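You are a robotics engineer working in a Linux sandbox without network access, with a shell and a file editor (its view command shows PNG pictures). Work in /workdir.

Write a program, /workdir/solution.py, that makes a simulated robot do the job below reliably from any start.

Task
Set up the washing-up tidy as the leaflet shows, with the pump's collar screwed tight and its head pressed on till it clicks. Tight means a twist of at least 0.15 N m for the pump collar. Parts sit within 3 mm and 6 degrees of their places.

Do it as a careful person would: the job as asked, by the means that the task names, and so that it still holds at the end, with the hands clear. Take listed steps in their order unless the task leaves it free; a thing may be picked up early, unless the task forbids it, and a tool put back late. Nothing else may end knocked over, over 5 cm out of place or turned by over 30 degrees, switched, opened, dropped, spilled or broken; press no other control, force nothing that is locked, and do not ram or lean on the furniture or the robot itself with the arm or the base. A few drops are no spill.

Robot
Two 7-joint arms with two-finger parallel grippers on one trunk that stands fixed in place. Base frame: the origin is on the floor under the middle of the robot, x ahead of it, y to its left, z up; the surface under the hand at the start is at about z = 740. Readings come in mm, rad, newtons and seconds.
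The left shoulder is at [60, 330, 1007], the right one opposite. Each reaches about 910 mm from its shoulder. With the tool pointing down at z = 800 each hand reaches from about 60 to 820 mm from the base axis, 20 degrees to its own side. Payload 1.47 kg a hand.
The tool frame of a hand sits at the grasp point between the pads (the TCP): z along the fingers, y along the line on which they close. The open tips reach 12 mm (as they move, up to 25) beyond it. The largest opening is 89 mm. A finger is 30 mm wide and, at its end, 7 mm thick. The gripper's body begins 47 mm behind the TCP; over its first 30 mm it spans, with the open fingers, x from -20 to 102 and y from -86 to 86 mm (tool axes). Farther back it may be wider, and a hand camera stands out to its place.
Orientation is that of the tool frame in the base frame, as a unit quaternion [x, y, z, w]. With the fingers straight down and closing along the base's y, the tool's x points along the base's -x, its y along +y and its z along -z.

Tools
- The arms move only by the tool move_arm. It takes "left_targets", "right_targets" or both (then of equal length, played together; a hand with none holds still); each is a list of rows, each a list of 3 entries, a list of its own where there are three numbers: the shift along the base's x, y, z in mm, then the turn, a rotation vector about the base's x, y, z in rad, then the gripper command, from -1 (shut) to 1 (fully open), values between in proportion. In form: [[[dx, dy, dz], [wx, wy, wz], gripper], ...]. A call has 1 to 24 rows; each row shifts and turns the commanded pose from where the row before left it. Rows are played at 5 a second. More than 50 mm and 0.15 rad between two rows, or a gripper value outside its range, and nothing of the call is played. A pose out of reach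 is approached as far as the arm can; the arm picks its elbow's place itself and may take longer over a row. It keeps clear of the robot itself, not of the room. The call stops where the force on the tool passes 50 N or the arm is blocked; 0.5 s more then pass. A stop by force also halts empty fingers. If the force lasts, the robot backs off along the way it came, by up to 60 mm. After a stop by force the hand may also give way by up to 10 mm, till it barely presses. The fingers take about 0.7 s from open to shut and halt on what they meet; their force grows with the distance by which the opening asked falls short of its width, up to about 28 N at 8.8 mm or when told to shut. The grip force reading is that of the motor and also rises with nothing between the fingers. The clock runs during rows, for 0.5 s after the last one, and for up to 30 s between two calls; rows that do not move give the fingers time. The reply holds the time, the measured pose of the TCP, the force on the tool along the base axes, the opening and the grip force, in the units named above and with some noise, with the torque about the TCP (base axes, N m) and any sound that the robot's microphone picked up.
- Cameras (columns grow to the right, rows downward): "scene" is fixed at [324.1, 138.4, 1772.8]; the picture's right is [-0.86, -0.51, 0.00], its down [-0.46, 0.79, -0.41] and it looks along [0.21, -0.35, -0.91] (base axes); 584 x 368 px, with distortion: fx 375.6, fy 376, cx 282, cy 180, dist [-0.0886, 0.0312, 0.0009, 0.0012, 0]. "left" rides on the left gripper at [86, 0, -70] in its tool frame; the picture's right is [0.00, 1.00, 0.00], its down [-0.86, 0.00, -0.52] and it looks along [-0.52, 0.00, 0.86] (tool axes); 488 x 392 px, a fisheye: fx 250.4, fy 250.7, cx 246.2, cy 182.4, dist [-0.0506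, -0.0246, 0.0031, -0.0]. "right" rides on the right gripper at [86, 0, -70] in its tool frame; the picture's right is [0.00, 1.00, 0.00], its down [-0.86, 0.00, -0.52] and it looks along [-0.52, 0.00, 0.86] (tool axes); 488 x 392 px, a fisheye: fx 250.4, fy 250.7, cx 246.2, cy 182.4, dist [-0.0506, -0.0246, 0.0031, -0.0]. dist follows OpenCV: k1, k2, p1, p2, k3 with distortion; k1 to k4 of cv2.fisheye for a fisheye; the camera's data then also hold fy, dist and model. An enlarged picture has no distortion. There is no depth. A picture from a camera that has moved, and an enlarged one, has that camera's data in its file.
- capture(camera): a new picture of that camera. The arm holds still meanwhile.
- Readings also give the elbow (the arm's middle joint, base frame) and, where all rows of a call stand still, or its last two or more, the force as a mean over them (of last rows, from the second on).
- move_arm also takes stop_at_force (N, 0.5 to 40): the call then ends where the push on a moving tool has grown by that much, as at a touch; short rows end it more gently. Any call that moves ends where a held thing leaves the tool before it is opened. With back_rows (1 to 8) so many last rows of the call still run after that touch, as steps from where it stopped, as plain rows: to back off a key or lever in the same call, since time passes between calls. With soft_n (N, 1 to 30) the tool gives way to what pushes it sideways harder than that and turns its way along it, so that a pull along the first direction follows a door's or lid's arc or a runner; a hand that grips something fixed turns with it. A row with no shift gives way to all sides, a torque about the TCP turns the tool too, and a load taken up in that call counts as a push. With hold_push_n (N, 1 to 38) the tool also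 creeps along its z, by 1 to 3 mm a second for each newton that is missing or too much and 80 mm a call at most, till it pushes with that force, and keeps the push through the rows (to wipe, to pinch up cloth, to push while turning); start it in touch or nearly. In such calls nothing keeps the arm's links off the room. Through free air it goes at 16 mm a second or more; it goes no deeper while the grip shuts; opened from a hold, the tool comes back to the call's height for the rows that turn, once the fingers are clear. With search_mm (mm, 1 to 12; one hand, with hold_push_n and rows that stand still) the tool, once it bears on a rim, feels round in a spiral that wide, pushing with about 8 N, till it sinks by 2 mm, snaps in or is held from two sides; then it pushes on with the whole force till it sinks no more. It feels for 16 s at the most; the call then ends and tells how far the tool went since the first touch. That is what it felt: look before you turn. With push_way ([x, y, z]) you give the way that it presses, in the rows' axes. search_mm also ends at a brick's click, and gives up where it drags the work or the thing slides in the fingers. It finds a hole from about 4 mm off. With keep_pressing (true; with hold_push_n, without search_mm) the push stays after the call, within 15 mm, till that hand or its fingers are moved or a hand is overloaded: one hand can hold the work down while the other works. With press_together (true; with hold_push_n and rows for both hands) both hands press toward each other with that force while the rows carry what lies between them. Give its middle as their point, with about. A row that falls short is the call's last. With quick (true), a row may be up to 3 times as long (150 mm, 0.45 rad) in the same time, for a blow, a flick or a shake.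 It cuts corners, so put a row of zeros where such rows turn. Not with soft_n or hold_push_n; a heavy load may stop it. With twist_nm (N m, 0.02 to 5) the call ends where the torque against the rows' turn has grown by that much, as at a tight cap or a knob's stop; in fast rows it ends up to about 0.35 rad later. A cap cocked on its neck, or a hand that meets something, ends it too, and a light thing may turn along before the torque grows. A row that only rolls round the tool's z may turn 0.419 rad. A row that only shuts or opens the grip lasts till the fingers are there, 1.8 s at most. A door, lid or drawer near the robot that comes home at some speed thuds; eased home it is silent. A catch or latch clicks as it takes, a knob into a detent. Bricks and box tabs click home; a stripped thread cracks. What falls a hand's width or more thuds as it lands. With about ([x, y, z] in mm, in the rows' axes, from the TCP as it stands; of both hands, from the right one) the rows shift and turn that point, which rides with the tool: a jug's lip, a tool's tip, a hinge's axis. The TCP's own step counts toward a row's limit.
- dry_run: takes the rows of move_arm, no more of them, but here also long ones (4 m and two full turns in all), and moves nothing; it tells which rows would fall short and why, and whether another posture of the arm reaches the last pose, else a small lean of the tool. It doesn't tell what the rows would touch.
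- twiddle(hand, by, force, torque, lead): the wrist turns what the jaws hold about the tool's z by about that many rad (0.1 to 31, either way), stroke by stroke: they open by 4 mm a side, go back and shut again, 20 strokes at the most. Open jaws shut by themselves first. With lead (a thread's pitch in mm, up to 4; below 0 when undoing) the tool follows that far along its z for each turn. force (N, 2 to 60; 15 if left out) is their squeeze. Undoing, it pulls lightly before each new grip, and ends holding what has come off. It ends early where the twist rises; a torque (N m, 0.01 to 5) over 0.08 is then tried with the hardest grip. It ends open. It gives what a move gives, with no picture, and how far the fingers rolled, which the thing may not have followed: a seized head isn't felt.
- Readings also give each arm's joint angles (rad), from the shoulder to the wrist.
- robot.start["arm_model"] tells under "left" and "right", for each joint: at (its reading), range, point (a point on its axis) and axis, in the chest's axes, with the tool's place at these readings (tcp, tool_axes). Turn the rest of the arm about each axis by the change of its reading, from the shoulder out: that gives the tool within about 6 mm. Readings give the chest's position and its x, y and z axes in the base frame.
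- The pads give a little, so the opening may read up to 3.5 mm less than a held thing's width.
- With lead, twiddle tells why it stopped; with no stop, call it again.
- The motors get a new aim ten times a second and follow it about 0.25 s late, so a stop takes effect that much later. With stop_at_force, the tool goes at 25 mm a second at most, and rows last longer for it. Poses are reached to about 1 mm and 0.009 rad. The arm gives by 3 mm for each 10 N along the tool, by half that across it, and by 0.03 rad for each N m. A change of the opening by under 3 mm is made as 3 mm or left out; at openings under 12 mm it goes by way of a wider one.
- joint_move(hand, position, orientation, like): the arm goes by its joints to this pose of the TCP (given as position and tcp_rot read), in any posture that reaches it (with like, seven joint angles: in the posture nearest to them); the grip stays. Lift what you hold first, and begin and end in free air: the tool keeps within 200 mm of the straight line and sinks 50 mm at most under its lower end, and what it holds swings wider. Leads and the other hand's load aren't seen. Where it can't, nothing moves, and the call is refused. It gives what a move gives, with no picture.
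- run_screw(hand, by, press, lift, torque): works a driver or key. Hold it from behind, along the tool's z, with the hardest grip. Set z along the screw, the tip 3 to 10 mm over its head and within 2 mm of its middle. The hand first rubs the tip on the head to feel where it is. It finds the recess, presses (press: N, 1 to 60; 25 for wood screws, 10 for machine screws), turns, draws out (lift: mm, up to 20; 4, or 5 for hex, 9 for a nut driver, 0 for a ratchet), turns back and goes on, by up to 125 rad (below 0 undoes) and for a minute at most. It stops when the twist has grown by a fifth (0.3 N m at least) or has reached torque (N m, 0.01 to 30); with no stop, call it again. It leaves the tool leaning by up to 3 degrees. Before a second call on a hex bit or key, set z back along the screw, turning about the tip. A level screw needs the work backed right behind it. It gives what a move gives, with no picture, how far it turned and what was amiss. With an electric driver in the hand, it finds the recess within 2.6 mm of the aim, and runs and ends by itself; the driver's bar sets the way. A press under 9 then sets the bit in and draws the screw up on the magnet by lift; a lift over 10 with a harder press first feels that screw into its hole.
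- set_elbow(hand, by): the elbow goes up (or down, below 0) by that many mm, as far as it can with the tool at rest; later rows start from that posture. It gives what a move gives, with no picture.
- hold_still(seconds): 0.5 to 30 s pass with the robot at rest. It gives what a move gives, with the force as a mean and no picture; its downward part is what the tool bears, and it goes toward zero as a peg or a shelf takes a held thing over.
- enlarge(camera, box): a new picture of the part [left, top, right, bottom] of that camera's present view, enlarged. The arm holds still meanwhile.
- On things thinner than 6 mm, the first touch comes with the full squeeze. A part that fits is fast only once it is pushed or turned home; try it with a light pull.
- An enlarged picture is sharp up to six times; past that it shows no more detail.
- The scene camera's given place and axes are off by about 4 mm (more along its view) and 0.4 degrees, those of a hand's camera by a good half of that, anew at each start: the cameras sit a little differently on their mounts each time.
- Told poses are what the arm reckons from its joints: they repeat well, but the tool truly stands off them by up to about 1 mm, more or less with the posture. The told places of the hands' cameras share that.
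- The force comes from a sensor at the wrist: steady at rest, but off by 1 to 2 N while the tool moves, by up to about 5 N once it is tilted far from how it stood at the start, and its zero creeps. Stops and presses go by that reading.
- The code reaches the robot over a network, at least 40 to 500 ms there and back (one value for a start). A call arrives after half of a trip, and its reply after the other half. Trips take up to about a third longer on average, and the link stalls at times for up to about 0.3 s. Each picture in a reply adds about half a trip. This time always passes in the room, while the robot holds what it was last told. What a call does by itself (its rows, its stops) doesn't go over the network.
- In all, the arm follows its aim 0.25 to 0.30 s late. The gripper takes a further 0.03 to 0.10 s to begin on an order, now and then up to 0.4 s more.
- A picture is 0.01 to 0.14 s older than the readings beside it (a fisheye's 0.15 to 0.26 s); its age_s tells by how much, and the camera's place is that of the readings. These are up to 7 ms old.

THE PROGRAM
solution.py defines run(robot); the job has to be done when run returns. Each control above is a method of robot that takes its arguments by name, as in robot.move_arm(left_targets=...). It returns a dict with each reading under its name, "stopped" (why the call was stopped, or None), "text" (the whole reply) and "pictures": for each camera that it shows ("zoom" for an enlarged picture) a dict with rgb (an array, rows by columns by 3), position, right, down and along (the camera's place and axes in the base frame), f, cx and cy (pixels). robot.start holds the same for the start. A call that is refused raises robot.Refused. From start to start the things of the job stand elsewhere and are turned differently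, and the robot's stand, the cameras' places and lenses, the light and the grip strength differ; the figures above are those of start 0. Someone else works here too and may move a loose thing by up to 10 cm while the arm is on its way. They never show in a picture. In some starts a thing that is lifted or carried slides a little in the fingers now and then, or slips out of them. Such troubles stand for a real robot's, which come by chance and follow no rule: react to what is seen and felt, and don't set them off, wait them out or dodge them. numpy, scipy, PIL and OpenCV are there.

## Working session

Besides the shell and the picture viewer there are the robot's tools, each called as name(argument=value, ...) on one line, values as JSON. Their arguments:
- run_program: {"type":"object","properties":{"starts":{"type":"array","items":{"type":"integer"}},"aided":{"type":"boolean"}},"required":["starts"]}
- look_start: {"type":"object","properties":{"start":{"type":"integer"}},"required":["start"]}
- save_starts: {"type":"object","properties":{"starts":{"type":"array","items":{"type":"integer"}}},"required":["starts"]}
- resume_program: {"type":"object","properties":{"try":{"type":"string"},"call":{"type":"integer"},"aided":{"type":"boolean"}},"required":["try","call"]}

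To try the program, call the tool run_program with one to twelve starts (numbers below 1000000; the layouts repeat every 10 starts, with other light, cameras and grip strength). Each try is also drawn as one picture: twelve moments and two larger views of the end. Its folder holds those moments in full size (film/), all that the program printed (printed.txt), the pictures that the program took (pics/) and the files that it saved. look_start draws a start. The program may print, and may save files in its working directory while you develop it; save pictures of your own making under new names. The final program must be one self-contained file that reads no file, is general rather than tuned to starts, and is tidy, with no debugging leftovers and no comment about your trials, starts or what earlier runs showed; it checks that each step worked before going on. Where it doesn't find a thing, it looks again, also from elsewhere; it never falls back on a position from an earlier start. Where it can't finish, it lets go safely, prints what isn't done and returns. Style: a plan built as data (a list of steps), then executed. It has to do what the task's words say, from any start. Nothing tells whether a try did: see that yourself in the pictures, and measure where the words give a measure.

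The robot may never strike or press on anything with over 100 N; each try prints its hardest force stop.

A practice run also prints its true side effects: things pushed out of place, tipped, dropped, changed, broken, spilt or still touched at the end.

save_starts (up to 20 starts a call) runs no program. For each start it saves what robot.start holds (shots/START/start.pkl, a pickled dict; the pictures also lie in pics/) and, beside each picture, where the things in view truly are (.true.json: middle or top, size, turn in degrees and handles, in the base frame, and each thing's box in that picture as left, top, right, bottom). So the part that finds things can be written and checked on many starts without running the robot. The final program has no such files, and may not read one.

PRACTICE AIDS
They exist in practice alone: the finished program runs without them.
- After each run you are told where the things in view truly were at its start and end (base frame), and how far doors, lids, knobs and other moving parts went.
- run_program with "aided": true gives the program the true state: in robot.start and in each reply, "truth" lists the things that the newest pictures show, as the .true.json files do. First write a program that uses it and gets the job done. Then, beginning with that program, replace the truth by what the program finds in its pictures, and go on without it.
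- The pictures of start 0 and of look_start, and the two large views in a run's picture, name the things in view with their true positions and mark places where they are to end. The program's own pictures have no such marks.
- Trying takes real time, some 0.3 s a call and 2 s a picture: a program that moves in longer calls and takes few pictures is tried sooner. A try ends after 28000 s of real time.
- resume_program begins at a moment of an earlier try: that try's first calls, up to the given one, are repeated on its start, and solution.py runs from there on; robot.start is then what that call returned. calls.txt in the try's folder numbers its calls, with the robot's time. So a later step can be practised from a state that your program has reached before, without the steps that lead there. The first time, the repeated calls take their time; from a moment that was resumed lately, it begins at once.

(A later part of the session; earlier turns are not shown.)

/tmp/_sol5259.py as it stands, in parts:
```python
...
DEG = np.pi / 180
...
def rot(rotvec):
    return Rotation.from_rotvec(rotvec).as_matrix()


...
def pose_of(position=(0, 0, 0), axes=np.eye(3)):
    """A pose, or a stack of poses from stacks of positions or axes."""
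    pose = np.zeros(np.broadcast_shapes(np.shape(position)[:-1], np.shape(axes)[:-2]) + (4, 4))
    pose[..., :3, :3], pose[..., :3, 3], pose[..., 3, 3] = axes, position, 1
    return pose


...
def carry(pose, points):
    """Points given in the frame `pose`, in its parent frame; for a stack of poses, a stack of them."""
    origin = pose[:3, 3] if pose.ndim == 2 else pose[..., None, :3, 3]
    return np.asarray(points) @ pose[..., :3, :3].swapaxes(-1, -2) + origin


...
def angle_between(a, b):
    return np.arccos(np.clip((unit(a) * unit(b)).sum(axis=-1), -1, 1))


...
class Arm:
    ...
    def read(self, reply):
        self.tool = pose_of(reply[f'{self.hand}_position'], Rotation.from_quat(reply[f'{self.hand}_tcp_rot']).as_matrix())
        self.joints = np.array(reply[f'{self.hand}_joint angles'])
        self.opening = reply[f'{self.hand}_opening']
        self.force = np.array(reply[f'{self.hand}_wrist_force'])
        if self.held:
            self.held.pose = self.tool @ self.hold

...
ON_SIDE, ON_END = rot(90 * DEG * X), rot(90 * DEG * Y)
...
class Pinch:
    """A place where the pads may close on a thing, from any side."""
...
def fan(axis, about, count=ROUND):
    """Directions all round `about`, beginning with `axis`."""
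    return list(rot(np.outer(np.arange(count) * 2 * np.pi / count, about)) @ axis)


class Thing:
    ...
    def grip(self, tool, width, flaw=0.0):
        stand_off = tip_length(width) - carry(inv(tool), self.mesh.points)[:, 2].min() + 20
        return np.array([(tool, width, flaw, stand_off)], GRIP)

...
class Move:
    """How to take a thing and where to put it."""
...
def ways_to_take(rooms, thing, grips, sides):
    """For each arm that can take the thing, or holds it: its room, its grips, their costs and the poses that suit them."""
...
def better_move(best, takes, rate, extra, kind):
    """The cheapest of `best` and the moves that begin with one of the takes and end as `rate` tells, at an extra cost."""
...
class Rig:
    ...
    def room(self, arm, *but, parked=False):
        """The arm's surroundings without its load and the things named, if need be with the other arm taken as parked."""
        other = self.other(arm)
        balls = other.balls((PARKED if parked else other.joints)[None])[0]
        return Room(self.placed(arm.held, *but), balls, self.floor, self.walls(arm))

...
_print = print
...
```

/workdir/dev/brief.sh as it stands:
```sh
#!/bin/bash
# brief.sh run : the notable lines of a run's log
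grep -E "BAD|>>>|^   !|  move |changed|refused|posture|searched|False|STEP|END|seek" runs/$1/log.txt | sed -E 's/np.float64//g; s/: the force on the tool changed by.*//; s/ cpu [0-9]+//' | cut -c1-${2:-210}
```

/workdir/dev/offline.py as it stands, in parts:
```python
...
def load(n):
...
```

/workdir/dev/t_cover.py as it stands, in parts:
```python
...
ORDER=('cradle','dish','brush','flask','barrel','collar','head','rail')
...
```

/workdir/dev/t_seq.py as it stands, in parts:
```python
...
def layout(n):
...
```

```bash
cd /workdir; dev/brief.sh 020_start28 230 | sed -n '/STEP 7/,$p' | head -90; cat dev/sim.py
```

```text
STEP 7 press the pump head on till it clicks call 542 t 954.4
  move pump head right cost 12.4 w 7 flaw 6.0 set down | tilt 15 az 19 cam 109 -> tilt 15 az 45 cam 135 at [529.  78. 753.] up [0. 0. 1.]
  move pump head right cost 6.2 w 7 flaw 6.0 set down | tilt 15 az 19 cam 109 -> tilt 15 az 43 cam 136 at [529.  78. 753.] up [0. 0. 1.]
   ! call 561 t 992 joint_move  stopped (right hand): the held thing left the tool; the commanded pose is now the measured one  
>>> press the pump head on till it clicks: the pump head slipped out of the fingers
  seek pump head [([314.0, -208.0, 753.0], (0.46)), ([328.0, -214.0, 758.0], (0.43)), ([312.0, -206.0, 750.0], (0.42))]
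   [93] BAD pump head mid [ 313.6 -211.7  753.8] tilt 90.0 yaw 160.3 score 0.11 [0.11 0.11] share [1. 1.] moved -1.0 {t90 s0.11 g-43 c0.08}
  move pump head right cost 17.7 w 0 flaw 0.0 drag | tilt 54 az 60 cam -30 -> tilt 54 az 60 cam -30 at [ 643. -264.  759.] up [-0.1 -1.   0. ]
  seek pump head [([675.0, -224.0, 760.0], (0.39)), ([677.0, -225.0, 760.0], (0.37)), ([677.0, -223.0, 760.0], (0.24))]
  move pump head right cost 90.9 w 22 flaw 2.0 set down | tilt 15 az -11 cam 169 -> tilt 75 az -44 cam -60 at [497.  86. 765.] up [ 0.7 -0.7  0. ]
  move pump head right cost 88.1 w 22 flaw 2.0 set down | tilt 15 az -11 cam 169 -> tilt 75 az -41 cam -66 at [497.  86. 765.] up [ 0.7 -0.7  0. ]
  move pump head right cost 18.6 w 22 flaw 2.0 set down | tilt 4 az 44 cam -45 -> tilt 4 az 180 cam 90 at [534.  79. 765.] up [0. 1. 0.]
  move pump head right cost 16.0 w 22 flaw 2.0 set down | tilt 4 az 50 cam -43 -> tilt 4 az -168 cam 90 at [534.  79. 765.] up [0. 1. 0.]
  move pump head left cost 18.3 w 22 flaw 2.0 set down | tilt 4 az 179 cam 90 -> tilt 4 az 180 cam 90 at [534.  79. 765.] up [0. 1. 0.]
  move pump head left cost 16.0 w 22 flaw 2.0 set down | tilt 4 az 175 cam 89 -> tilt 5 az -171 cam 90 at [534.  79. 765.] up [0. 1. 0.]
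  move pump head left cost 18.2 w 22 flaw 2.0 set down | tilt 4 az -179 cam 90 -> tilt 4 az 180 cam 90 at [534.  79. 765.] up [0. 1. 0.]
  move pump head left cost 16.0 w 22 flaw 2.0 set down | tilt 4 az 177 cam 89 -> tilt 5 az -164 cam 89 at [534.  79. 765.] up [0. 1. 0.]
  move pump head left cost 18.3 w 22 flaw 2.0 set down | tilt 4 az 180 cam 90 -> tilt 4 az 180 cam 90 at [534.  79. 765.] up [0. 1. 0.]
  move pump head left cost 16.0 w 22 flaw 2.0 set down | tilt 4 az 180 cam 89 -> tilt 4 az -153 cam 91 at [534.  79. 765.] up [0. 1. 0.]
>>> press the pump head on till it clicks: the pump head does not get to its place
  move pump head left cost 18.4 w 22 flaw 2.0 set down | tilt 4 az 176 cam 90 -> tilt 4 az 180 cam 90 at [534.  79. 765.] up [0. 1. 0.]
  move pump head left cost 16.0 w 22 flaw 2.0 set down | tilt 4 az -177 cam 90 -> tilt 6 az -157 cam 90 at [534.  79. 765.] up [0. 1. 0.]
  move pump head left cost 9.7 w 22 flaw 2.0 seat | tilt 69 az -98 cam -52 -> tilt 22 az -150 cam 30 at [562. -57. 903.] up [0. 0. 1.]
   changed [ 1.45 -0.87 -5.07  0.    0.    0.04]
  move pump head left cost 18.5 w 22 flaw 2.0 set down | tilt 4 az -180 cam 92 -> tilt 4 az 180 cam 90 at [534.  79. 765.] up [0. 1. 0.]
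  move pump head left cost 16.0 w 22 flaw 2.0 set down | tilt 4 az 178 cam 92 -> tilt 5 az -166 cam 90 at [534.  79. 765.] up [0. 1. 0.]
  move pump head left cost 18.3 w 22 flaw 2.0 set down | tilt 4 az 179 cam 90 -> tilt 4 az 180 cam 90 at [534.  79. 765.] up [0. 1. 0.]
  move pump head left cost 16.0 w 22 flaw 2.0 set down | tilt 4 az 177 cam 89 -> tilt 6 az -166 cam 90 at [534.  79. 765.] up [0. 1. 0.]
  move pump head left cost 18.3 w 22 flaw 2.0 set down | tilt 4 az -178 cam 90 -> tilt 4 az 180 cam 90 at [534.  79. 765.] up [0. 1. 0.]
  move pump head left cost 16.0 w 22 flaw 2.0 set down | tilt 4 az 173 cam 89 -> tilt 5 az -160 cam 90 at [534.  79. 765.] up [0. 1. 0.]
  move pump head left cost 18.4 w 22 flaw 2.0 set down | tilt 4 az -178 cam 90 -> tilt 4 az 180 cam 90 at [534.  79. 765.] up [0. 1. 0.]
  move pump head left cost 16.0 w 22 flaw 2.0 set down | tilt 4 az 177 cam 88 -> tilt 5 az -161 cam 89 at [534.  79. 765.] up [0. 1. 0.]
>>> press the pump head on till it clicks: the pump head does not get to its place
  move pump head left cost 18.4 w 22 flaw 2.0 set down | tilt 4 az -178 cam 90 -> tilt 4 az 180 cam 90 at [534.  79. 765.] up [0. 1. 0.]
  move pump head left cost 16.0 w 22 flaw 2.0 set down | tilt 4 az 175 cam 89 -> tilt 6 az -170 cam 90 at [534.  79. 765.] up [0. 1. 0.]
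  move pump head left cost 18.3 w 22 flaw 2.0 set down | tilt 4 az 170 cam 90 -> tilt 4 az 180 cam 90 at [534.  79. 765.] up [0. 1. 0.]
  move pump head left cost 16.0 w 22 flaw 2.0 set down | tilt 4 az 178 cam 88 -> tilt 5 az -165 cam 91 at [534.  79. 765.] up [0. 1. 0.]
  move pump head left cost 18.3 w 22 flaw 2.0 set down | tilt 4 az 179 cam 90 -> tilt 4 az 180 cam 90 at [534.  79. 765.] up [0. 1. 0.]
  move pump head left cost 16.0 w 22 flaw 2.0 set down | tilt 4 az 177 cam 90 -> tilt 5 az -168 cam 90 at [534.  79. 765.] up [0. 1. 0.]
  move pump head left cost 18.4 w 22 flaw 2.0 set down | tilt 4 az 177 cam 90 -> tilt 4 az 180 cam 90 at [534.  79. 765.] up [0. 1. 0.]
  move pump head left cost 16.0 w 22 flaw 2.0 set down | tilt 4 az 176 cam 89 -> tilt 6 az -168 cam 90 at [534.  79. 765.] up [0. 1. 0.]
  move pump head left cost 18.4 w 22 flaw 2.0 set down | tilt 4 az 179 cam 90 -> tilt 4 az 180 cam 90 at [534.  79. 765.] up [0. 1. 0.]
  move pump head left cost 16.0 w 22 flaw 2.0 set down | tilt 4 az 177 cam 89 -> tilt 5 az -166 cam 90 at [534.  79. 765.] up [0. 1. 0.]
  move pump head left cost 18.3 w 22 flaw 2.0 set down | tilt 4 az 179 cam 90 -> tilt 4 az 180 cam 90 at [534.  79. 765.] up [0. 1. 0.]
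  move pump head left cost 16.0 w 22 flaw 2.0 set down | tilt 4 az 175 cam 88 -> tilt 4 az -162 cam 89 at [534.  79. 765.] up [0. 1. 0.]
>>> press the pump head on till it clicks: the pump head does not get to its place
  move pump head left cost 18.2 w 22 flaw 2.0 set down | tilt 4 az 177 cam 90 -> tilt 4 az 180 cam 90 at [534.  79. 765.] up [0. 1. 0.]
  move pump head left cost 16.0 w 22 flaw 2.0 set down | tilt 4 az 175 cam 88 -> tilt 6 az -168 cam 88 at [534.  79. 765.] up [0. 1. 0.]
  move pump head left cost 18.2 w 22 flaw 2.0 set down | tilt 4 az -175 cam 90 -> tilt 4 az 180 cam 90 at [534.  79. 765.] up [0. 1. 0.]
  move pump head left cost 16.0 w 22 flaw 2.0 set down | tilt 4 az 176 cam 88 -> tilt 4 az -165 cam 90 at [534.  79. 765.] up [0. 1. 0.]
  move pump head left cost 18.4 w 22 flaw 2.0 set down | tilt 4 az 177 cam 90 -> tilt 4 az 180 cam 90 at [534.  79. 765.] up [0. 1. 0.]
  move pump head left cost 16.0 w 22 flaw 2.0 set down | tilt 4 az 180 cam 89 -> tilt 6 az -165 cam 88 at [534.  79. 765.] up [0. 1. 0.]
   ! call 981 t 1750 move_arm 6 stopped in row 4 (left hand): the held thing left the tool; the commanded pose is now the measured one  
>>> press the pump head on till it clicks: the pump head slipped out of the fingers
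   posture [ 0.94  0.04 -0.    1.87 -0.44  1.21 -0.17] got [ 0.59  0.04  0.35  1.87 -0.45  1.21 -0.16]
  seek pump head [([517.0, 97.0, 761.0], (0.42)), ([532.0, 104.0, 779.0], (0.27)), ([532.0, 110.0, 779.0], (0.26))]
  move pump head left cost 24.4 w 22 flaw 2.0 set down | tilt 68 az 30 cam 30 -> tilt 23 az 135 cam -45 at [524.  82. 765.] up [-0.7  0.7  0. ]
  move pump head left cost 84.6 w 22 flaw 2.0 set down | tilt 68 az 30 cam 31 -> tilt 23 az 86 cam -89 at [516.  79. 765.] up [0. 1. 0.]
  move pump head left cost 11.1 w 24 flaw 0.7 set down | tilt 30 az -90 cam 90 -> tilt 60 az -135 cam -135 at [504.  78. 753.] up [0. 0. 1.]
   changed [22.66  5.17 -6.48  0.09 -0.26  0.41]
  move pump head right cost 13.0 w 24 flaw 0.7 set down | tilt 21 az -64 cam 113 -> tilt 67 az 105 cam 105 at [ 537. -352.  753.] up [0. 0. 1.]
   changed [ 19.84   9.41 -19.26  -0.84   1.86   0.04]
  move pump head left cost 11.0 w 22 flaw 2.0 seat | tilt 60 az -64 cam -73 -> tilt 30 az -15 cam 165 at [562. -57. 903.] up [0. 0. 1.]
   ! call 1040 t 1884 move_arm 5 stopped in row 8 (left hand)
>>> press the pump head on till it clicks: the fingers missed the pump head
>>> Not done: press the pump head on till it clicks; point the spout at the cradle; stand the cloth rail in its holes; check that all still sits; check the spout; draw the hands back
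END call 1047 t 1899.6
"""Kinematic stand-in for the robot, with perfect sight, to fuzz the planning."""
exec(open('/workdir/dev/t_seq.py').read())
import io, contextlib
TRUTH, STATS, OUT = {}, {}, []
def log(*a): OUT.append(' '.join(map(str, a)))
def print(*a, **k): OUT.append('>>> ' + ' '.join(map(str, a))); STATS.setdefault('say', []).append(' '.join(map(str, a)))
def show(*a): pass
def note(*a): pass
def verdict(rig): pass
def skip_step(rig, k, step): log('STEP', k, step.title); return k == 0
def count(k): STATS[k] = STATS.get(k, 0) + 1
def true_hit(rig, arm, joints):
    room = rig.room(arm); g = room.to_other_arm(arm.balls(joints)).min()
    if g < 0: log('   ARMS TOUCH %.0f' % g); count('arms touch')
def fake_call(rig, control, **a):
    count('calls'); stopped = None
    if control == 'joint_move':
        arm = next(x for x in rig.arms if x.hand == a['hand']); true_hit(rig, arm, np.linspace(arm.joints, a['like'], 20))
        arm.joints = np.array(a['like']); arm.tool = pose_of(a['position'], Rotation.from_quat(a['orientation']).as_matrix()); count('joint moves')
        if arm.held and DROPS.get(arm.held.name) and RNG.random() < 0.7 and STATS.get('lifted') is arm.held and arm.joints is not None:
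            DROPS[arm.held.name] -= 1; t = arm.held; TRUTH[t.name] = drop_pose(rig, t, t.middle); arm.held = None; arm.opening = 0; t.lose()
            log('   DROP', t.name, np.round(carry(TRUTH[t.name], t.mesh.middle)), np.round(TRUTH[t.name][2, :3], 2)); raise Setback('slipped (put in by the test)')
    elif control == 'move_arm':
        arm = next(x for x in rig.arms if x.hand + '_targets' in a); rows = a[arm.hand + '_targets']; tool = arm.tool
        for shift, turn, order in rows: tool = pose_of(tool[:3, 3] + shift, rot(turn) @ tool[:3, :3])
        if a.get('stop_at_force') == 4: tool = shifted(tool, 8 * Z); stopped = 'force'
        if not np.allclose(tool, arm.tool):
            (j,), (ok,) = arm.solve(tool[None], arm.joints)
            if not ok: (j,), (ok,) = arm.solve(tool[None], j)
            if not ok: log('   UNREACHED', np.round(j, 2)); count('unreached')
            true_hit(rig, arm, j[None])
            if PRESSED.get('thing'): TRUTH[PRESSED['thing'].name] = shifted(TRUTH[PRESSED['thing'].name], (tool - arm.tool)[:3, 3] * (1, 1, 0))
            arm.joints, arm.tool = j, tool
        arm.opening = (order + 1) * 44 if order > -1 else GRIPW.get(arm.hand, 0)
        if order > -1: GRIPW.pop(arm.hand, None)
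    elif control == 'twiddle': stopped = 'torque'
    for arm in rig.arms:
        if arm.held: TRUTH[arm.held.name] = arm.held.pose = arm.tool @ arm.hold; STATS['lifted'] = arm.held
    return stopped
GRIPW, DROPS, PRESSED = {}, {}, {}
Rig.call = fake_call
_close = close_on
def close_on(rig, arm, thing, at, grip):
    GRIPW[arm.hand] = 0; o = rig.open_to
    def open_to(arm_, opening):
        if opening == 0: GRIPW[arm.hand] = grip['width'] - 1
        o(arm_, opening)
    rig.open_to = open_to
    try: _close(rig, arm, thing, at, grip)
    finally: del rig.open_to
def push_down(rig, arm, depth, most): rig.clicks += 1
def snap(rig, arm, points):
    local = carry(inv(arm.tool @ CAMERA), points.mean(axis=0)[None])[0]
    if angle_between(local, Z) > 50 * DEG: count('no picture'); log('   NO PICTURE', arm.hand); return None
    return SimpleNamespace(eye=(arm.tool @ CAMERA)[:3, 3], arm=arm)
Rig.snap = snap
_watch = Rig.watch
def watch(rig, arm, *a, **k):
    ok = _watch(rig, arm, *a, **k)
    if not ok: count('no view'); log('   NO VIEW', arm.hand)
    return ok
Rig.watch = watch
def good(g): g.pose = TRUTH[g.thing.name]; g.scores, g.shares, g.spans = np.ones(2), np.ones(2), np.ones(2); return g
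def fit(guesses, *a, **k): return [good(g) for g in guesses]
def refit(g, *a): return good(g)
class Search:
    def __init__(s, thing, views, others): s.thing = thing
    def candidates(s, *a, **k): p = TRUTH[s.thing.name]; MERITS[id(p)] = 1; return [p]
    def best(s, poses):
        return good(Guess(s.thing, None, LOOSE)) if length(carry(poses[0] - TRUTH[s.thing.name], s.thing.mesh.middle)) < 45 else None
def drop_pose(rig, t, near, spread=45):
    """A random resting pose near a point that penetrates nothing."""
    others = [SimpleNamespace(pose=TRUTH[o.name], skin=o.skin, bears=o.bears) for o in vars(rig.things).values() if o is not t and o.name in TRUTH]
    relief = Relief(others); tree = cKDTree(np.vstack([carry(o.pose, o.skin) for o in others]))
    while True:
        rest = t.rests[RNG.integers(len(t.rests))] if spread or RNG.random() < 0.25 else t.rests[0]
        xy = near[:2] + RNG.normal(size=2) * spread if spread else near[:2] + RNG.uniform((-140, -290), (230, 370))
        p = relief.settle(t, (pose_of((*xy, 0), rot(RNG.uniform(0, 6.3) * Z)) @ rest)[None])[0]
        pts = carry(p, t.skin[::3]); gap = pts[:, 2] - relief.heights[relief.cells(pts)]; low = pts[:, 2].min()
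        floor = relief.heights[relief.cells(pts)]
        if low < 751 and gap.min() > -1 and np.median(floor) > low - 2 and relief.admits(t, p) and tree.query(pts[pts[:, 2] > low + 4])[0].min() > 1.5: return p
def simulate(seed, drops=0, fresh=False):
    global RNG
    RNG = np.random.default_rng(seed); rig = layout(seed % 10); TRUTH.clear(); STATS.clear(); OUT.clear(); GRIPW.clear(); DROPS.clear()
    rig.robot = Counted(rig.robot); parts = [getattr(rig.things, k) for k in ('cradle', 'dish', 'brush', 'flask', 'collar', 'head')]
    for t in vars(rig.things).values():
        if not (fresh and t in parts): TRUTH[t.name] = t.pose
    for t in parts if fresh else ():
        TRUTH[t.name] = t.pose = drop_pose(rig, t, rig.things.tray.middle, 0)
    names = [t.name for t in vars(rig.things).values() if t.pinches]
    for _ in range(drops): k = names[RNG.integers(8)]; DROPS[k] = DROPS.get(k, 0) + 1
    with rig.keeping_above(TALLEST): single_out(rig, rig.things.collar, [rig.things.collar.pose])
    globals()['maybe_resumed'] = lambda r: rig
    t0 = time.process_time(); run(FakeRobot(0)); STATS.pop('lifted', 0); said = [s for s in STATS.pop('say') if 'by the test' not in s]
    os.makedirs('/tmp/sim', exist_ok=True); open(f'/tmp/sim/{seed}.txt', 'w').write('\n'.join(OUT))
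    _print(seed, 'OK  ' if 'set up' in said[-1] else 'FAIL', '%.0fs' % (time.process_time() - t0), STATS, list(dict.fromkeys(s[:110] for s in said[:-1])), flush=True)
    return rig
if 'sim.py' in sys.argv[0]:
    drops, fresh = int(sys.argv[1]), int(sys.argv[2])
    for seed in range(int(sys.argv[3]), int(sys.argv[4])): simulate(seed, drops, fresh)
```

```bash
cd /workdir; export OMP_NUM_THREADS=1 OPENBLAS_NUM_THREADS=1; cat > /tmp/t1.py <<'E'
import sys; sys.argv=['x']
exec(open('/workdir/dev/t_cover.py').read())
rig=layout(8)
for o in ORDER[:6]: getattr(rig.things,o).pose=getattr(rig.seats,o).pose
h=rig.things.head; seat=rig.seats.head
for f in sorted(glob.glob('/workdir/runs/020_start28/fits/*.pkl'))[95:135]:
    d=pickle.load(open(f,'rb'))
    if d['name']=='pump head':
        p=d['pose']; _print(f[-7:], np.round(carry(p,h.mesh.middle),1), 'up row', np.round(p[2,:3],2), 'low %.1f'%carry(p,h.mesh.points)[:,2].min())
for r in h.rests: _print(np.round(r[2],2), carry(r,h.mesh.middle))
E
python3 /tmp/t1.py
```

```text
095.pkl [ 685.5 -183.8  776.1] up row [0.93 0.38 0.03] low 748.2
096.pkl [ 675.  -222.7  759.5] up row [ 0. -0. -1.] low 748.5
097.pkl [ 675.1 -224.4  760.1] up row [ 0. -0. -1.] low 749.1
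098.pkl [ 675.4 -223.6  805.7] up row [-0.05 -0.   -1.  ] low 795.1
099.pkl [517.   91.8 757.7] up row [-0.19  0.98  0.  ] low 749.1
100.pkl [518.   92.3 783.8] up row [-0.19  0.98  0.01] low 775.1
101.pkl [517.2  92.7 757.4] up row [-0.19  0.98  0.  ] low 748.7
102.pkl [517.8  93.4 783.6] up row [-0.2   0.98  0.02] low 774.8
103.pkl [517.   90.4 757.7] up row [-0.19  0.98  0.  ] low 749.0
104.pkl [518.2  90.3 781.9] up row [-0.21  0.98  0.03] low 773.0
105.pkl [517.1  89.4 757.8] up row [-0.19  0.98  0.  ] low 749.1
106.pkl [518.7  90.4 783. ] up row [-0.19  0.98  0.03] low 774.5
107.pkl [515.6  90.5 757.5] up row [-0.19  0.98  0.  ] low 748.8
108.pkl [516.7  91.1 782.1] up row [-0.2   0.98  0.03] low 773.3
109.pkl [518.5  89.3 757.6] up row [-0.19  0.98  0.  ] low 748.9
110.pkl [518.5  89.1 757.7] up row [-0.19  0.98  0.  ] low 749.0
111.pkl [520.4  90.1 783.3] up row [-0.21  0.98  0.03] low 774.4
112.pkl [517.1  90.7 757.8] up row [-0.19  0.98  0.  ] low 749.1
113.pkl [518.4  91.8 782.5] up row [-0.21  0.98  0.03] low 773.3
114.pkl [516.6  90.1 757.7] up row [-0.19  0.98  0.  ] low 749.0
115.pkl [518.5  91.1 783.4] up row [-0.21  0.98  0.04] low 774.4
116.pkl [517.1  89.8 757.7] up row [-0.19  0.98  0.  ] low 749.0
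117.pkl [518.2  90.1 782.5] up row [-0.2   0.98  0.03] low 773.6
118.pkl [515.3  90.  757.4] up row [-0.19  0.98  0.  ] low 748.6
119.pkl [516.5  90.4 781.9] up row [-0.21  0.98  0.02] low 772.8
120.pkl [517.5  90.1 757.7] up row [-0.19  0.98  0.  ] low 749.0
121.pkl [518.8  90.8 782.8] up row [-0.2   0.98  0.02] low 774.0
122.pkl [517.7  90.  757.8] up row [-0.19  0.98  0.  ] low 749.1
123.pkl [519.2  91.  783.1] up row [-0.21  0.98  0.02] low 774.0
124.pkl [517.4  89.2 757.8] up row [-0.19  0.98  0.  ] low 749.1
125.pkl [518.5  89.7 782.8] up row [-0.22  0.98  0.02] low 773.6
126.pkl [517.8  89.7 757.7] up row [-0.19  0.98  0.  ] low 749.0
127.pkl [519.2  90.7 782.3] up row [-0.21  0.98  0.02] low 773.3
128.pkl [517.2  90.6 757.8] up row [-0.19  0.98  0.  ] low 749.1
129.pkl [517.7  90.9 783.9] up row [-0.18  0.98  0.03] low 775.3
130.pkl [517.2  89.8 757.3] up row [-0.19  0.98  0.  ] low 748.6
131.pkl [518.5  89.5 782.8] up row [-0.21  0.98  0.03] low 773.7
132.pkl [517.   90.2 757.7] up row [-0.19  0.98  0.  ] low 749.0
133.pkl [518.7  91.  783. ] up row [-0.19  0.98  0.02] low 774.5
134.pkl [517.   90.2 757.7] up row [-0.19  0.98  0.  ] low 749.0
[ 0.  0.  1. -0.] [ 0.  0. 11.]
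[-0.19  0.98  0.   11.99] [0.   0.   8.67]
[-0.19 -0.98  0.   11.99] [0.   0.   8.67]
[ 1.  0.  0. 12.] [ 0.    0.   29.42]
[ 0.  0. -1. 22.] [ 0.  0. 11.]
```

```bash
cd /workdir; export OMP_NUM_THREADS=1 OPENBLAS_NUM_THREADS=1; cat > /tmp/t1.py <<'E'
import sys; sys.argv=['x']
exec(open('/workdir/dev/t_cover.py').read())
rig=layout(8)
for o in ORDER[:6]: getattr(rig.things,o).pose=getattr(rig.seats,o).pose
h=rig.things.head; seat=rig.seats.head
base=list(h.pinches)
def trial(label,pinches):
    h.pinches=pinches; h.__dict__.pop('grips',None); _print(label,len(h.grips))
    for side in (1,-1):
      for roll,dz in ((8,0),(11,0),(11,-1.2),(14,0),(17,0)):
        row=[]
        for yaw in range(0,360,45):
            axes=rot(yaw*DEG*Z)@rot(roll*DEG*Y)@(ON_SIDE if side>0 else ON_SIDE.T)
            h.pose=pose_of((530,80,762+dz),axes)@pose_of((0,0,-11))
            rooms={arm: rig.room(arm,h,parked=True) for arm in rig.arms}
            takes=list(ways_to_take(rooms,h,h.grips,1))
            m=better_move(Move(),takes,partial(rate_seating,seat),0,'seat')
            row.append('%5.1f/%2.0f>%2.0f'%(m.cost,angle_between((m.start@m.grip['tool'])[:3,2],-Z)/DEG,angle_between((m.end@m.grip['tool'])[:3,2],-Z)/DEG) if m.kind else '     -     ')
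        _print(side,roll,dz,' '.join(row),flush=True)
trial('now',[base[2]])
trial('z5',[Pinch((0,0,5),fan(Y,Z,48),22,6,2,11)])
trial('z6 d4',[Pinch((0,0,6),fan(Y,Z,48),22,4,2,11)])
E
python3 /tmp/t1.py
```

```text
now 1422
1 8 0      -           -           -           -           -           -           -           -     
1 11 0      -           -           -           -           -           -           -           -     
1 11 -1.2      -           -           -           -           -           -           -           -     
1 14 0      -           -           -           -       12.2/68>22      -           -           -     
1 17 0      -           -           -       10.9/68>22  11.3/68>22      -           -       12.0/68>22
-1 8 0  10.8/60>30   9.9/60>30  11.1/60>30  10.1/60>30      -       14.1/45>45  18.4/38>52   9.9/60>30
-1 11 0  10.1/60>30   9.5/60>30  10.6/60>30   9.6/60>30      -       13.8/45>45  17.9/38>52   9.4/60>30
-1 11 -1.2  10.7/60>30  10.0/60>30  11.1/60>30  10.2/60>30      -       14.1/45>45  18.4/38>52   9.9/60>30
-1 14 0   9.7/60>30   9.3/60>30  10.3/60>30   9.4/60>30  39.2/16>90  17.2/38>53  18.1/38>52   9.1/60>30
-1 17 0   9.7/60>30   9.4/60>30  10.3/60>30   9.5/60>30  38.2/13>90  17.6/38>53  18.3/38>53   9.1/60>30
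z5 2968
1 8 0      -           -           -           -           -        9.9/68>22  11.0/68>22  26.9/68>22
1 11 0      -           -           -           -           -        9.6/68>22  10.6/68>22  26.5/68>22
1 11 -1.2      -           -           -           -           -       10.0/68>22  11.2/68>22  27.0/68>22
1 14 0      -           -           -           -       12.2/68>22   9.4/68>22  10.5/68>22  26.3/68>22
1 17 0      -           -           -       11.0/68>22  11.3/68>22   9.5/68>22  10.7/68>22  11.6/68>22
-1 8 0   9.6/60>30   9.1/68>22  10.2/60>30   9.2/68>22      -       14.8/45>45      -        9.0/68>22
-1 11 0   9.3/68>22   8.7/68>22  10.0/68>22   8.7/68>22      -       14.3/45>45      -        8.5/68>22
-1 11 -1.2   9.8/68>22   9.2/68>22  10.4/68>22   9.2/68>22      -       14.9/45>45      -        9.0/68>22
-1 14 0   8.9/68>22   8.4/68>22   9.5/68>22   8.6/68>22  39.0/16>90  14.3/53>38  39.1/16>90   8.2/68>22
-1 17 0   8.8/68>22   8.4/68>22   9.5/68>22   8.7/68>22  38.2/13>90  14.4/45>45  38.2/13>90   8.2/68>22
z6 d4 3018
1 8 0      -           -           -           -           -           -           -           -     
1 11 0      -           -           -           -           -           -           -           -     
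1 11 -1.2      -           -           -           -           -           -           -           -     
1 14 0      -           -           -           -       11.5/68>22      -           -           -     
1 17 0      -           -           -       10.6/68>22  10.7/68>22      -           -       11.6/68>22
-1 8 0   9.7/68>22   8.7/68>22  10.3/68>22   8.8/68>22  21.9/31>60  13.2/45>45  17.3/38>53   8.6/68>22
-1 11 0   9.1/68>22   8.4/68>22   9.8/68>22   8.5/68>22  21.7/30>60  13.3/45>45  17.2/38>52   8.2/68>22
-1 11 -1.2   9.5/68>22   8.7/68>22  10.0/68>22   8.9/68>22  22.0/30>60  13.6/45>45  17.3/38>52   8.6/68>22
-1 14 0   8.8/68>22   8.3/68>22   9.5/68>22   8.5/68>22  19.1/40>53  13.4/46>45  17.5/38>52   8.1/68>22
-1 17 0   8.7/68>22   8.3/68>22   9.3/68>22   8.5/68>22  19.5/41>53  12.9/45>45  17.5/38>53   8.1/68>22
```

```bash
cd /workdir; for r in runs/01[6-9]* runs/020*; do echo "== $r"; grep -E "move pump head|slipped|left the tool" $r/log.txt | head -7 | cut -c1-170; done; grep -n "gripped" runs/020_start28/log.txt | sed -n 1,30p | cut -c1-150
```

```text
== runs/016_start1
  move pump head left cost 18.1 w 7 flaw 6.0 final False | tilt 33 az 26 cam -85 -> tilt 33 az -152 cam 98 at [517. 258. 749.] up [0. 0. 1.]
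  move pump head left cost 8.2 w 7 flaw 6.0 final False | tilt 33 az 26 cam -85 -> tilt 33 az -151 cam 99 at [517. 258. 749.] up [0. 0. 1.]
  move pump head left cost 0.1 w 24 flaw 0.0 final True | tilt 0 az 91 cam 120 -> tilt 0 az 0 cam 120 at [561.  92. 903.] up [0. 0. 1.]
  move pump head left cost 0.0 w 24 flaw 0.0 final True | tilt 1 az -83 cam 120 -> tilt 1 az -105 cam 118 at [561.  92. 903.] up [0. 0. 1.]
== runs/017_start0
== runs/017_start2
== runs/017_start3
  move pump head left cost 15.5 w 7 flaw 6.0 final False | tilt 21 az -37 cam -169 -> tilt 21 az 136 cam 4 at [478. 189. 747.] up [0. 0. 1.]
  move pump head left cost 6.9 w 7 flaw 6.0 final False | tilt 21 az -37 cam -169 -> tilt 21 az 177 cam 46 at [483. 177. 747.] up [0. 0. 1.]
   ! call 318 t 662 joint_move  stopped (left hand): the held thing left the tool; the commanded pose is now the measured one HEARD  thud
>>> press the pump head on till it clicks: the pump head slipped out of the fingers
== runs/017_start4
== runs/018_start0
  move pump head left cost 3.0 w 24 flaw 0.7 final True | tilt 0 az -28 cam 6 -> tilt 0 az 119 cam -61 at [562.  -7. 904.] up [0. 0. 1.]
  move pump head left cost 0.0 w 24 flaw 0.7 final True | tilt 0 az -151 cam 6 -> tilt 0 az 146 cam -63 at [562.  -7. 904.] up [0. 0. 1.]
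== runs/018_start2
  move pump head right cost 14.1 w 59 flaw 4.0 final False | tilt 15 az 0 cam -180 -> tilt 15 az -0 cam 180 at [516. 157. 749.] up [0. 0. 1.]
  move pump head right cost 7.9 w 59 flaw 4.0 final False | tilt 15 az -0 cam -180 -> tilt 15 az -1 cam -180 at [516. 157. 749.] up [0. 0. 1.]
  move pump head right cost 0.1 w 24 flaw 0.0 final True | tilt 0 az -84 cam -90 -> tilt 0 az 90 cam -90 at [561.  -8. 903.] up [0. 0. 1.]
  move pump head right cost 0.0 w 24 flaw 0.0 final True | tilt 0 az -45 cam -91 -> tilt 1 az -164 cam -90 at [561.  -8. 903.] up [0. 0. 1.]
== runs/018_start3
== runs/018_start4
  move pump head left cost 0.9 w 24 flaw 0.0 final True | tilt 7 az 176 cam -4 -> tilt 8 az 90 cam -90 at [560.  91. 904.] up [0. 0. 1.]
  move pump head left cost 0.2 w 24 flaw 0.0 final True | tilt 8 az 173 cam -4 -> tilt 7 az 83 cam -91 at [560.  91. 904.] up [0. 0. 1.]
== runs/019_start20
  move pump head left cost 2.5 w 24 flaw 0.7 final True | tilt 0 az -64 cam -8 -> tilt 0 az 105 cam -75 at [560.  -7. 903.] up [0. 0. 1.]
  move pump head left cost 0.0 w 24 flaw 0.7 final True | tilt 0 az 131 cam -8 -> tilt 0 az -42 cam -74 at [560.  -7. 903.] up [0. 0. 1.]
== runs/019_start23
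  move pump head left cost 3.8 w 24 flaw 0.7 final True | tilt 22 az -22 cam -22 -> tilt 22 az 60 cam 60 at [563.  40. 905.] up [0. 0. 1.]
  move pump head left cost 1.9 w 24 flaw 0.7 final True | tilt 22 az -22 cam -22 -> tilt 21 az 71 cam 68 at [563.  40. 905.] up [0. 0. 1.]
== runs/019_start25
  move pump head left cost 12.5 w 24 flaw 0.7 final True | tilt 45 az -37 cam -37 -> tilt 45 az -121 cam -121 at [611.  -7. 905.] up [0. 0. 1.]
  move pump head left cost 8.5 w 24 flaw 0.7 final True | tilt 45 az -37 cam -37 -> tilt 45 az -121 cam -120 at [611.  -7. 905.] up [0. 0. 1.]
   ! call 367 t 775 move_arm 12 stopped in row 12 (right hand): the held thing left the tool; the commanded pose is now the measured one  
>>> stand the cloth rail in its holes: the cloth rail slipped out of the fingers
== runs/019_start26
  move pump head left cost 8.8 w 24 flaw 0.7 final True | tilt 37 az -76 cam 104 -> tilt 38 az 74 cam -106 at [561. 143. 905.] up [0. 0. 1.]
  move pump head left cost 5.8 w 24 flaw 0.7 final True | tilt 37 az -75 cam 105 -> tilt 37 az 74 cam -106 at [561. 143. 905.] up [0. 0. 1.]
== runs/019_start27
  move pump head left cost 0.1 w 24 flaw 0.0 final True | tilt 0 az 147 cam -100 -> tilt 0 az 60 cam -120 at [562.  42. 904.] up [0. 0. 1.]
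  move pump head left cost 0.0 w 24 flaw 0.0 final True | tilt 0 az 130 cam -99 -> tilt 1 az 65 cam -120 at [562.  42. 904.] up [0. 0. 1.]
== runs/020_start21
  move pump head left cost 15.5 w 7 flaw 6.0 set down | tilt 33 az 26 cam -84 -> tilt 33 az 163 cam 53 at [529. 253. 753.] up [0. 0. 1.]
  move pump head left cost 7.2 w 7 flaw 6.0 set down | tilt 33 az 26 cam -84 -> tilt 35 az -150 cam 100 at [516. 258. 753.] up [0. 0. 1.]
  move pump head left cost 0.1 w 24 flaw 0.0 seat | tilt 0 az 46 cam 95 -> tilt 0 az 0 cam 120 at [562.  92. 904.] up [0. 0. 1.]
  move pump head left cost 0.0 w 24 flaw 0.0 seat | tilt 0 az 3 cam 96 -> tilt 1 az 1 cam 116 at [562.  92. 904.] up [0. 0. 1.]
== runs/020_start22
  move pump head right cost 13.1 w 59 flaw 4.0 set down | tilt 15 az 1 cam -180 -> tilt 15 az 180 cam -0 at [ 675. -315.  753.] up [0. 0. 1.]
  move pump head right cost 6.2 w 59 flaw 4.0 set down | tilt 15 az 1 cam -179 -> tilt 15 az 180 cam 0 at [ 675. -315.  753.] up [0. 0. 1.]
  move pump head right cost 0.5 w 24 flaw 0.0 seat | tilt 16 az 115 cam 124 -> tilt 8 az 75 cam -105 at [560.  -7. 904.] up [0. 0. 1.]
  move pump head right cost 0.2 w 24 flaw 0.0 seat | tilt 16 az 113 cam 123 -> tilt 7 az 69 cam -106 at [560.  -7. 904.] up [0. 0. 1.]
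== runs/020_start28
  move pump head right cost 12.4 w 7 flaw 6.0 set down | tilt 15 az 19 cam 109 -> tilt 15 az 45 cam 135 at [529.  78. 753.] up [0. 0. 1.]
  move pump head right cost 6.2 w 7 flaw 6.0 set down | tilt 15 az 19 cam 109 -> tilt 15 az 43 cam 136 at [529.  78. 753.] up [0. 0. 1.]
   ! call 561 t 992 joint_move  stopped (right hand): the held thing left the tool; the commanded pose is now the measured one  
>>> press the pump head on till it clicks: the pump head slipped out of the fingers
  move pump head right cost 17.7 w 0 flaw 0.0 drag | tilt 54 az 60 cam -30 -> tilt 54 az 60 cam -30 at [ 643. -264.  759.] up [-0.1 -1.   0. ]
  move pump head right cost 90.9 w 22 flaw 2.0 set down | tilt 15 az -11 cam 169 -> tilt 75 az -44 cam -60 at [497.  86. 765.] up [ 0.7 -0.7  0. ]
  move pump head right cost 88.1 w 22 flaw 2.0 set down | tilt 15 az -11 cam 169 -> tilt 75 az -41 cam -66 at [497.  86. 765.] up [ 0.7 -0.7  0. ]
30:   gripped 52.0 of 52.0 off [-0.3  0.5 -0.2] force [0.  0.  0.3]
41:   gripped 52.0 of 52.0 off [ 0.2 -0.1  1.6] force [-0.7  0.   2.7]
54:   gripped 53.6 of 54.0 off [ 0.1 -0.4  0.4] force [ 0.2 -0.3  0.2]
63:   gripped 53.3 of 54.0 off [-0.2  0.9 -0.1] force [-0.5 -0.2  2.2]
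76:   gripped 41.6 of 42.0 off [ 0.4 -1.4  0.4] force [0.1 0.  0.4]
88:   gripped 33.7 of 34.0 off [ 0.2 -0.   0.6] force [0.  0.1 0.6]
123:   gripped 52.0 of 52.0 off [ 0.  -0.2 -0.8] force [ 0.1 -0.4  0.1]
132:   gripped 52.0 of 52.0 off [ 0.9 -0.6 -0.3] force [ 0.2  0.  -0.7]
148:   gripped 14.8 of 15.0 off [-0.6 -0.1 -0.6] force [-0.4 -0.2 -0.9]
157:   gripped 17.3 of 17.0 off [-0.  -0.6  0.9] force [ 0.2 -0.3  0.3]
163:   gripped 14.8 of 15.0 off [-0.4  0.6 -0.2] force [-0.5 -0.7 -0.6]
176:   gripped 35.3 of 35.5 off [-0.3  0.1 -0.3] force [-0.3 -0.7 -0.6]
187:   gripped 35.3 of 35.5 off [ 0.3 -0.  -0.7] force [-0.3 -0.2 -0.6]
201:   gripped 35.3 of 35.5 off [0.2 0.4 0.4] force [ 0.3 -0.2  0.5]
209:   gripped 7.2 of 6.6 off [ 0.1  0.1 -0.6] force [0.  0.  0.1]
224:   gripped 23.2 of 22.5 off [ 0.5 -0.1  0. ] force [ 0.2 -0.2  0.4]
230:   gripped 22.0 of 22.5 off [ 0.  -0.5 -0.1] force [ 0.2 -0.3  0.6]
236:   gripped 22.0 of 22.5 off [-0.2 -0.  -0.6] force [-0.1 -0.8 -0.7]
242:   gripped 22.9 of 22.5 off [0.7 0.1 1.1] force [-0.4 -0.5  0.4]
248:   gripped 22.0 of 22.5 off [ 0.6  0.4 -0.6] force [-0.6 -0.7 -1. ]
255:   gripped 22.0 of 22.5 off [ 0.  -0.5  0.7] force [-0.2  0.1  1.2]
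264:   gripped 22.0 of 22.5 off [ 1.1  0.2 -0.1] force [-0.4 -0.8 -0.5]
270:   gripped 22.0 of 22.5 off [ 0.3 -0.1  0.5] force [-0.1 -0.8 -0.4]
276:   gripped 22.0 of 22.5 off [ 0.4 -0.  -0.4] force [-0.5 -0.9 -0.4]
282:   gripped 22.0 of 22.5 off [ 0.2 -0.8  1. ] force [ 0.2 -1.  -0.2]
289:   gripped 22.0 of 22.5 off [ 0.3 -0.2  1.5] force [ 0.3 -1.4  1.4]
295:   gripped 22.0 of 22.5 off [ 0.3 -0.3 -0.2] force [-0.5 -0.8 -0.6]
301:   gripped 22.0 of 22.5 off [ 0.1 -0.2 -0.4] force [-0.3 -0.9  0.1]
307:   gripped 22.0 of 22.5 off [ 0.1  0.2 -0.6] force [-0.1 -0.7 -0.9]
313:   gripped 22.0 of 22.5 off [-0.1 -0.   0.5] force [ 0.3 -0.6 -0.1]
```

```bash
cd /workdir; export OMP_NUM_THREADS=1 OPENBLAS_NUM_THREADS=1; python3 dev/t_seq.py 0 1 2 3 4 5 6 7 8 9 2>&1 | cut -c1-200
```

```text
== layout 0
  brush right cost 10.9 w 42 flaw 0.0 set down | tilt 17 az 15 cam 2 -> tilt 7 az 90 cam -90 at [ 676. -264.  775.] up [-0. -1.  0.] 5s
      without rail right cost 10.9 w 42 flaw 0.0 set down | tilt 17 az 15 cam 2 -> tilt 7 az -90 cam 90 at [ 676. -336.  775.] up [0. 1. 0.]
  collar right cost 3.8 w 36 flaw 0.7 seat | tilt 15 az 2 cam 2 -> tilt 15 az 15 cam 15 at [561.  -8. 867.] up [0. 0. 1.] 0s
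  head left cost 3.3 w 24 flaw 0.7 seat | tilt 0 az 0 cam 126 -> tilt 0 az 0 cam 60 at [561.  -8. 903.] up [0. 0. 1.] 2s
== layout 1
  head left cost 15.6 w 7 flaw 6.0 set down | tilt 33 az 26 cam -84 -> tilt 33 az 163 cam 53 at [528. 252. 754.] up [0. 0. 1.] 4s
      without rail left cost 4.9 w 22 flaw 2.0 seat | tilt 0 az 0 cam -152 -> tilt 0 az 0 cam 30 at [561.  92. 903.] up [0. 0. 1.]
== layout 2
  brush right cost 8.2 w 34 flaw 1.0 seat | tilt 25 az -2 cam 8 -> tilt 75 az 120 cam 120 at [ 548. -172.  764.] up [0. 0. 1.] 0s
  flask left cost 4.5 w 52 flaw 0.0 seat | tilt 45 az -67 cam -71 -> tilt 45 az -90 cam 90 at [561.  -8. 759.] up [0. 0. 1.] 0s
  head left cost 6.1 w 24 flaw 0.7 seat | tilt 23 az -60 cam 120 -> tilt 23 az -60 cam 120 at [561.  -8. 903.] up [0. 0. 1.] 2s
== layout 3
  head left cost 3.7 w 24 flaw 0.7 seat | tilt 23 az -23 cam -23 -> tilt 22 az 60 cam 60 at [561.  42. 903.] up [0. 0. 1.] 1s
== layout 4
  dish left cost 10.4 w 9 flaw 1.5 set down | tilt 22 az -53 cam 127 -> tilt 22 az 165 cam -15 at [496. 200. 754.] up [0. 0. 1.] 3s
      without rail left cost 4.1 w 54 flaw 0.5 seat | tilt 15 az -23 cam -23 -> tilt 15 az -120 cam -120 at [548. -72. 759.] up [0. 0. 1.]
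== layout 5
  head left cost 12.2 w 24 flaw 0.7 set down | tilt 45 az -37 cam -37 -> tilt 45 az -120 cam -120 at [566. 157. 754.] up [0. 0. 1.] 3s
      without rail right cost 8.7 w 24 flaw 0.7 seat | tilt 37 az 23 cam 23 -> tilt 37 az -60 cam -60 at [611.  -8. 903.] up [0. 0. 1.]
== layout 6
  head left cost 9.0 w 24 flaw 0.7 seat | tilt 38 az -75 cam 105 -> tilt 38 az 75 cam -105 at [561. 142. 903.] up [0. 0. 1.] 1s
== layout 7
  flask left cost 4.5 w 52 flaw 0.0 seat | tilt 45 az -58 cam -60 -> tilt 45 az -90 cam 90 at [561.  42. 759.] up [0. 0. 1.] 0s
  collar left cost 3.0 w 36 flaw 0.7 seat | tilt 23 az -47 cam -47 -> tilt 23 az -15 cam -15 at [561.  42. 867.] up [0. 0. 1.] 0s
== layout 8
  brush right cost 11.7 w 42 flaw 0.0 set down | tilt 26 az 70 cam -166 -> tilt 22 az 90 cam 90 at [ 676. -314.  775.] up [-0. -1.  0.] 6s
      without rail right cost 7.2 w 34 flaw 1.0 seat | tilt 21 az -9 cam 3 -> tilt 75 az 120 cam 120 at [ 548. -222.  764.] up [0. 0. 1.]
  head right cost 12.4 w 7 flaw 6.0 set down | tilt 15 az 19 cam 109 -> tilt 15 az 45 cam 135 at [528.  78. 754.] up [0. 0. 1.] 4s
      without rail right cost 4.9 w 22 flaw 2.0 seat | tilt 0 az 0 cam -101 -> tilt 0 az 0 cam 60 at [561. -58. 903.] up [0. 0. 1.]
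== layout 9
  flask left cost 4.0 w 52 flaw 0.0 seat | tilt 45 az -104 cam -106 -> tilt 45 az -90 cam 90 at [561.  92. 759.] up [0. 0. 1.] 0s
  head left cost 6.2 w 24 flaw 0.7 seat | tilt 23 az -60 cam 120 -> tilt 23 az -60 cam 120 at [561.  92. 903.] up [0. 0. 1.] 2s
```

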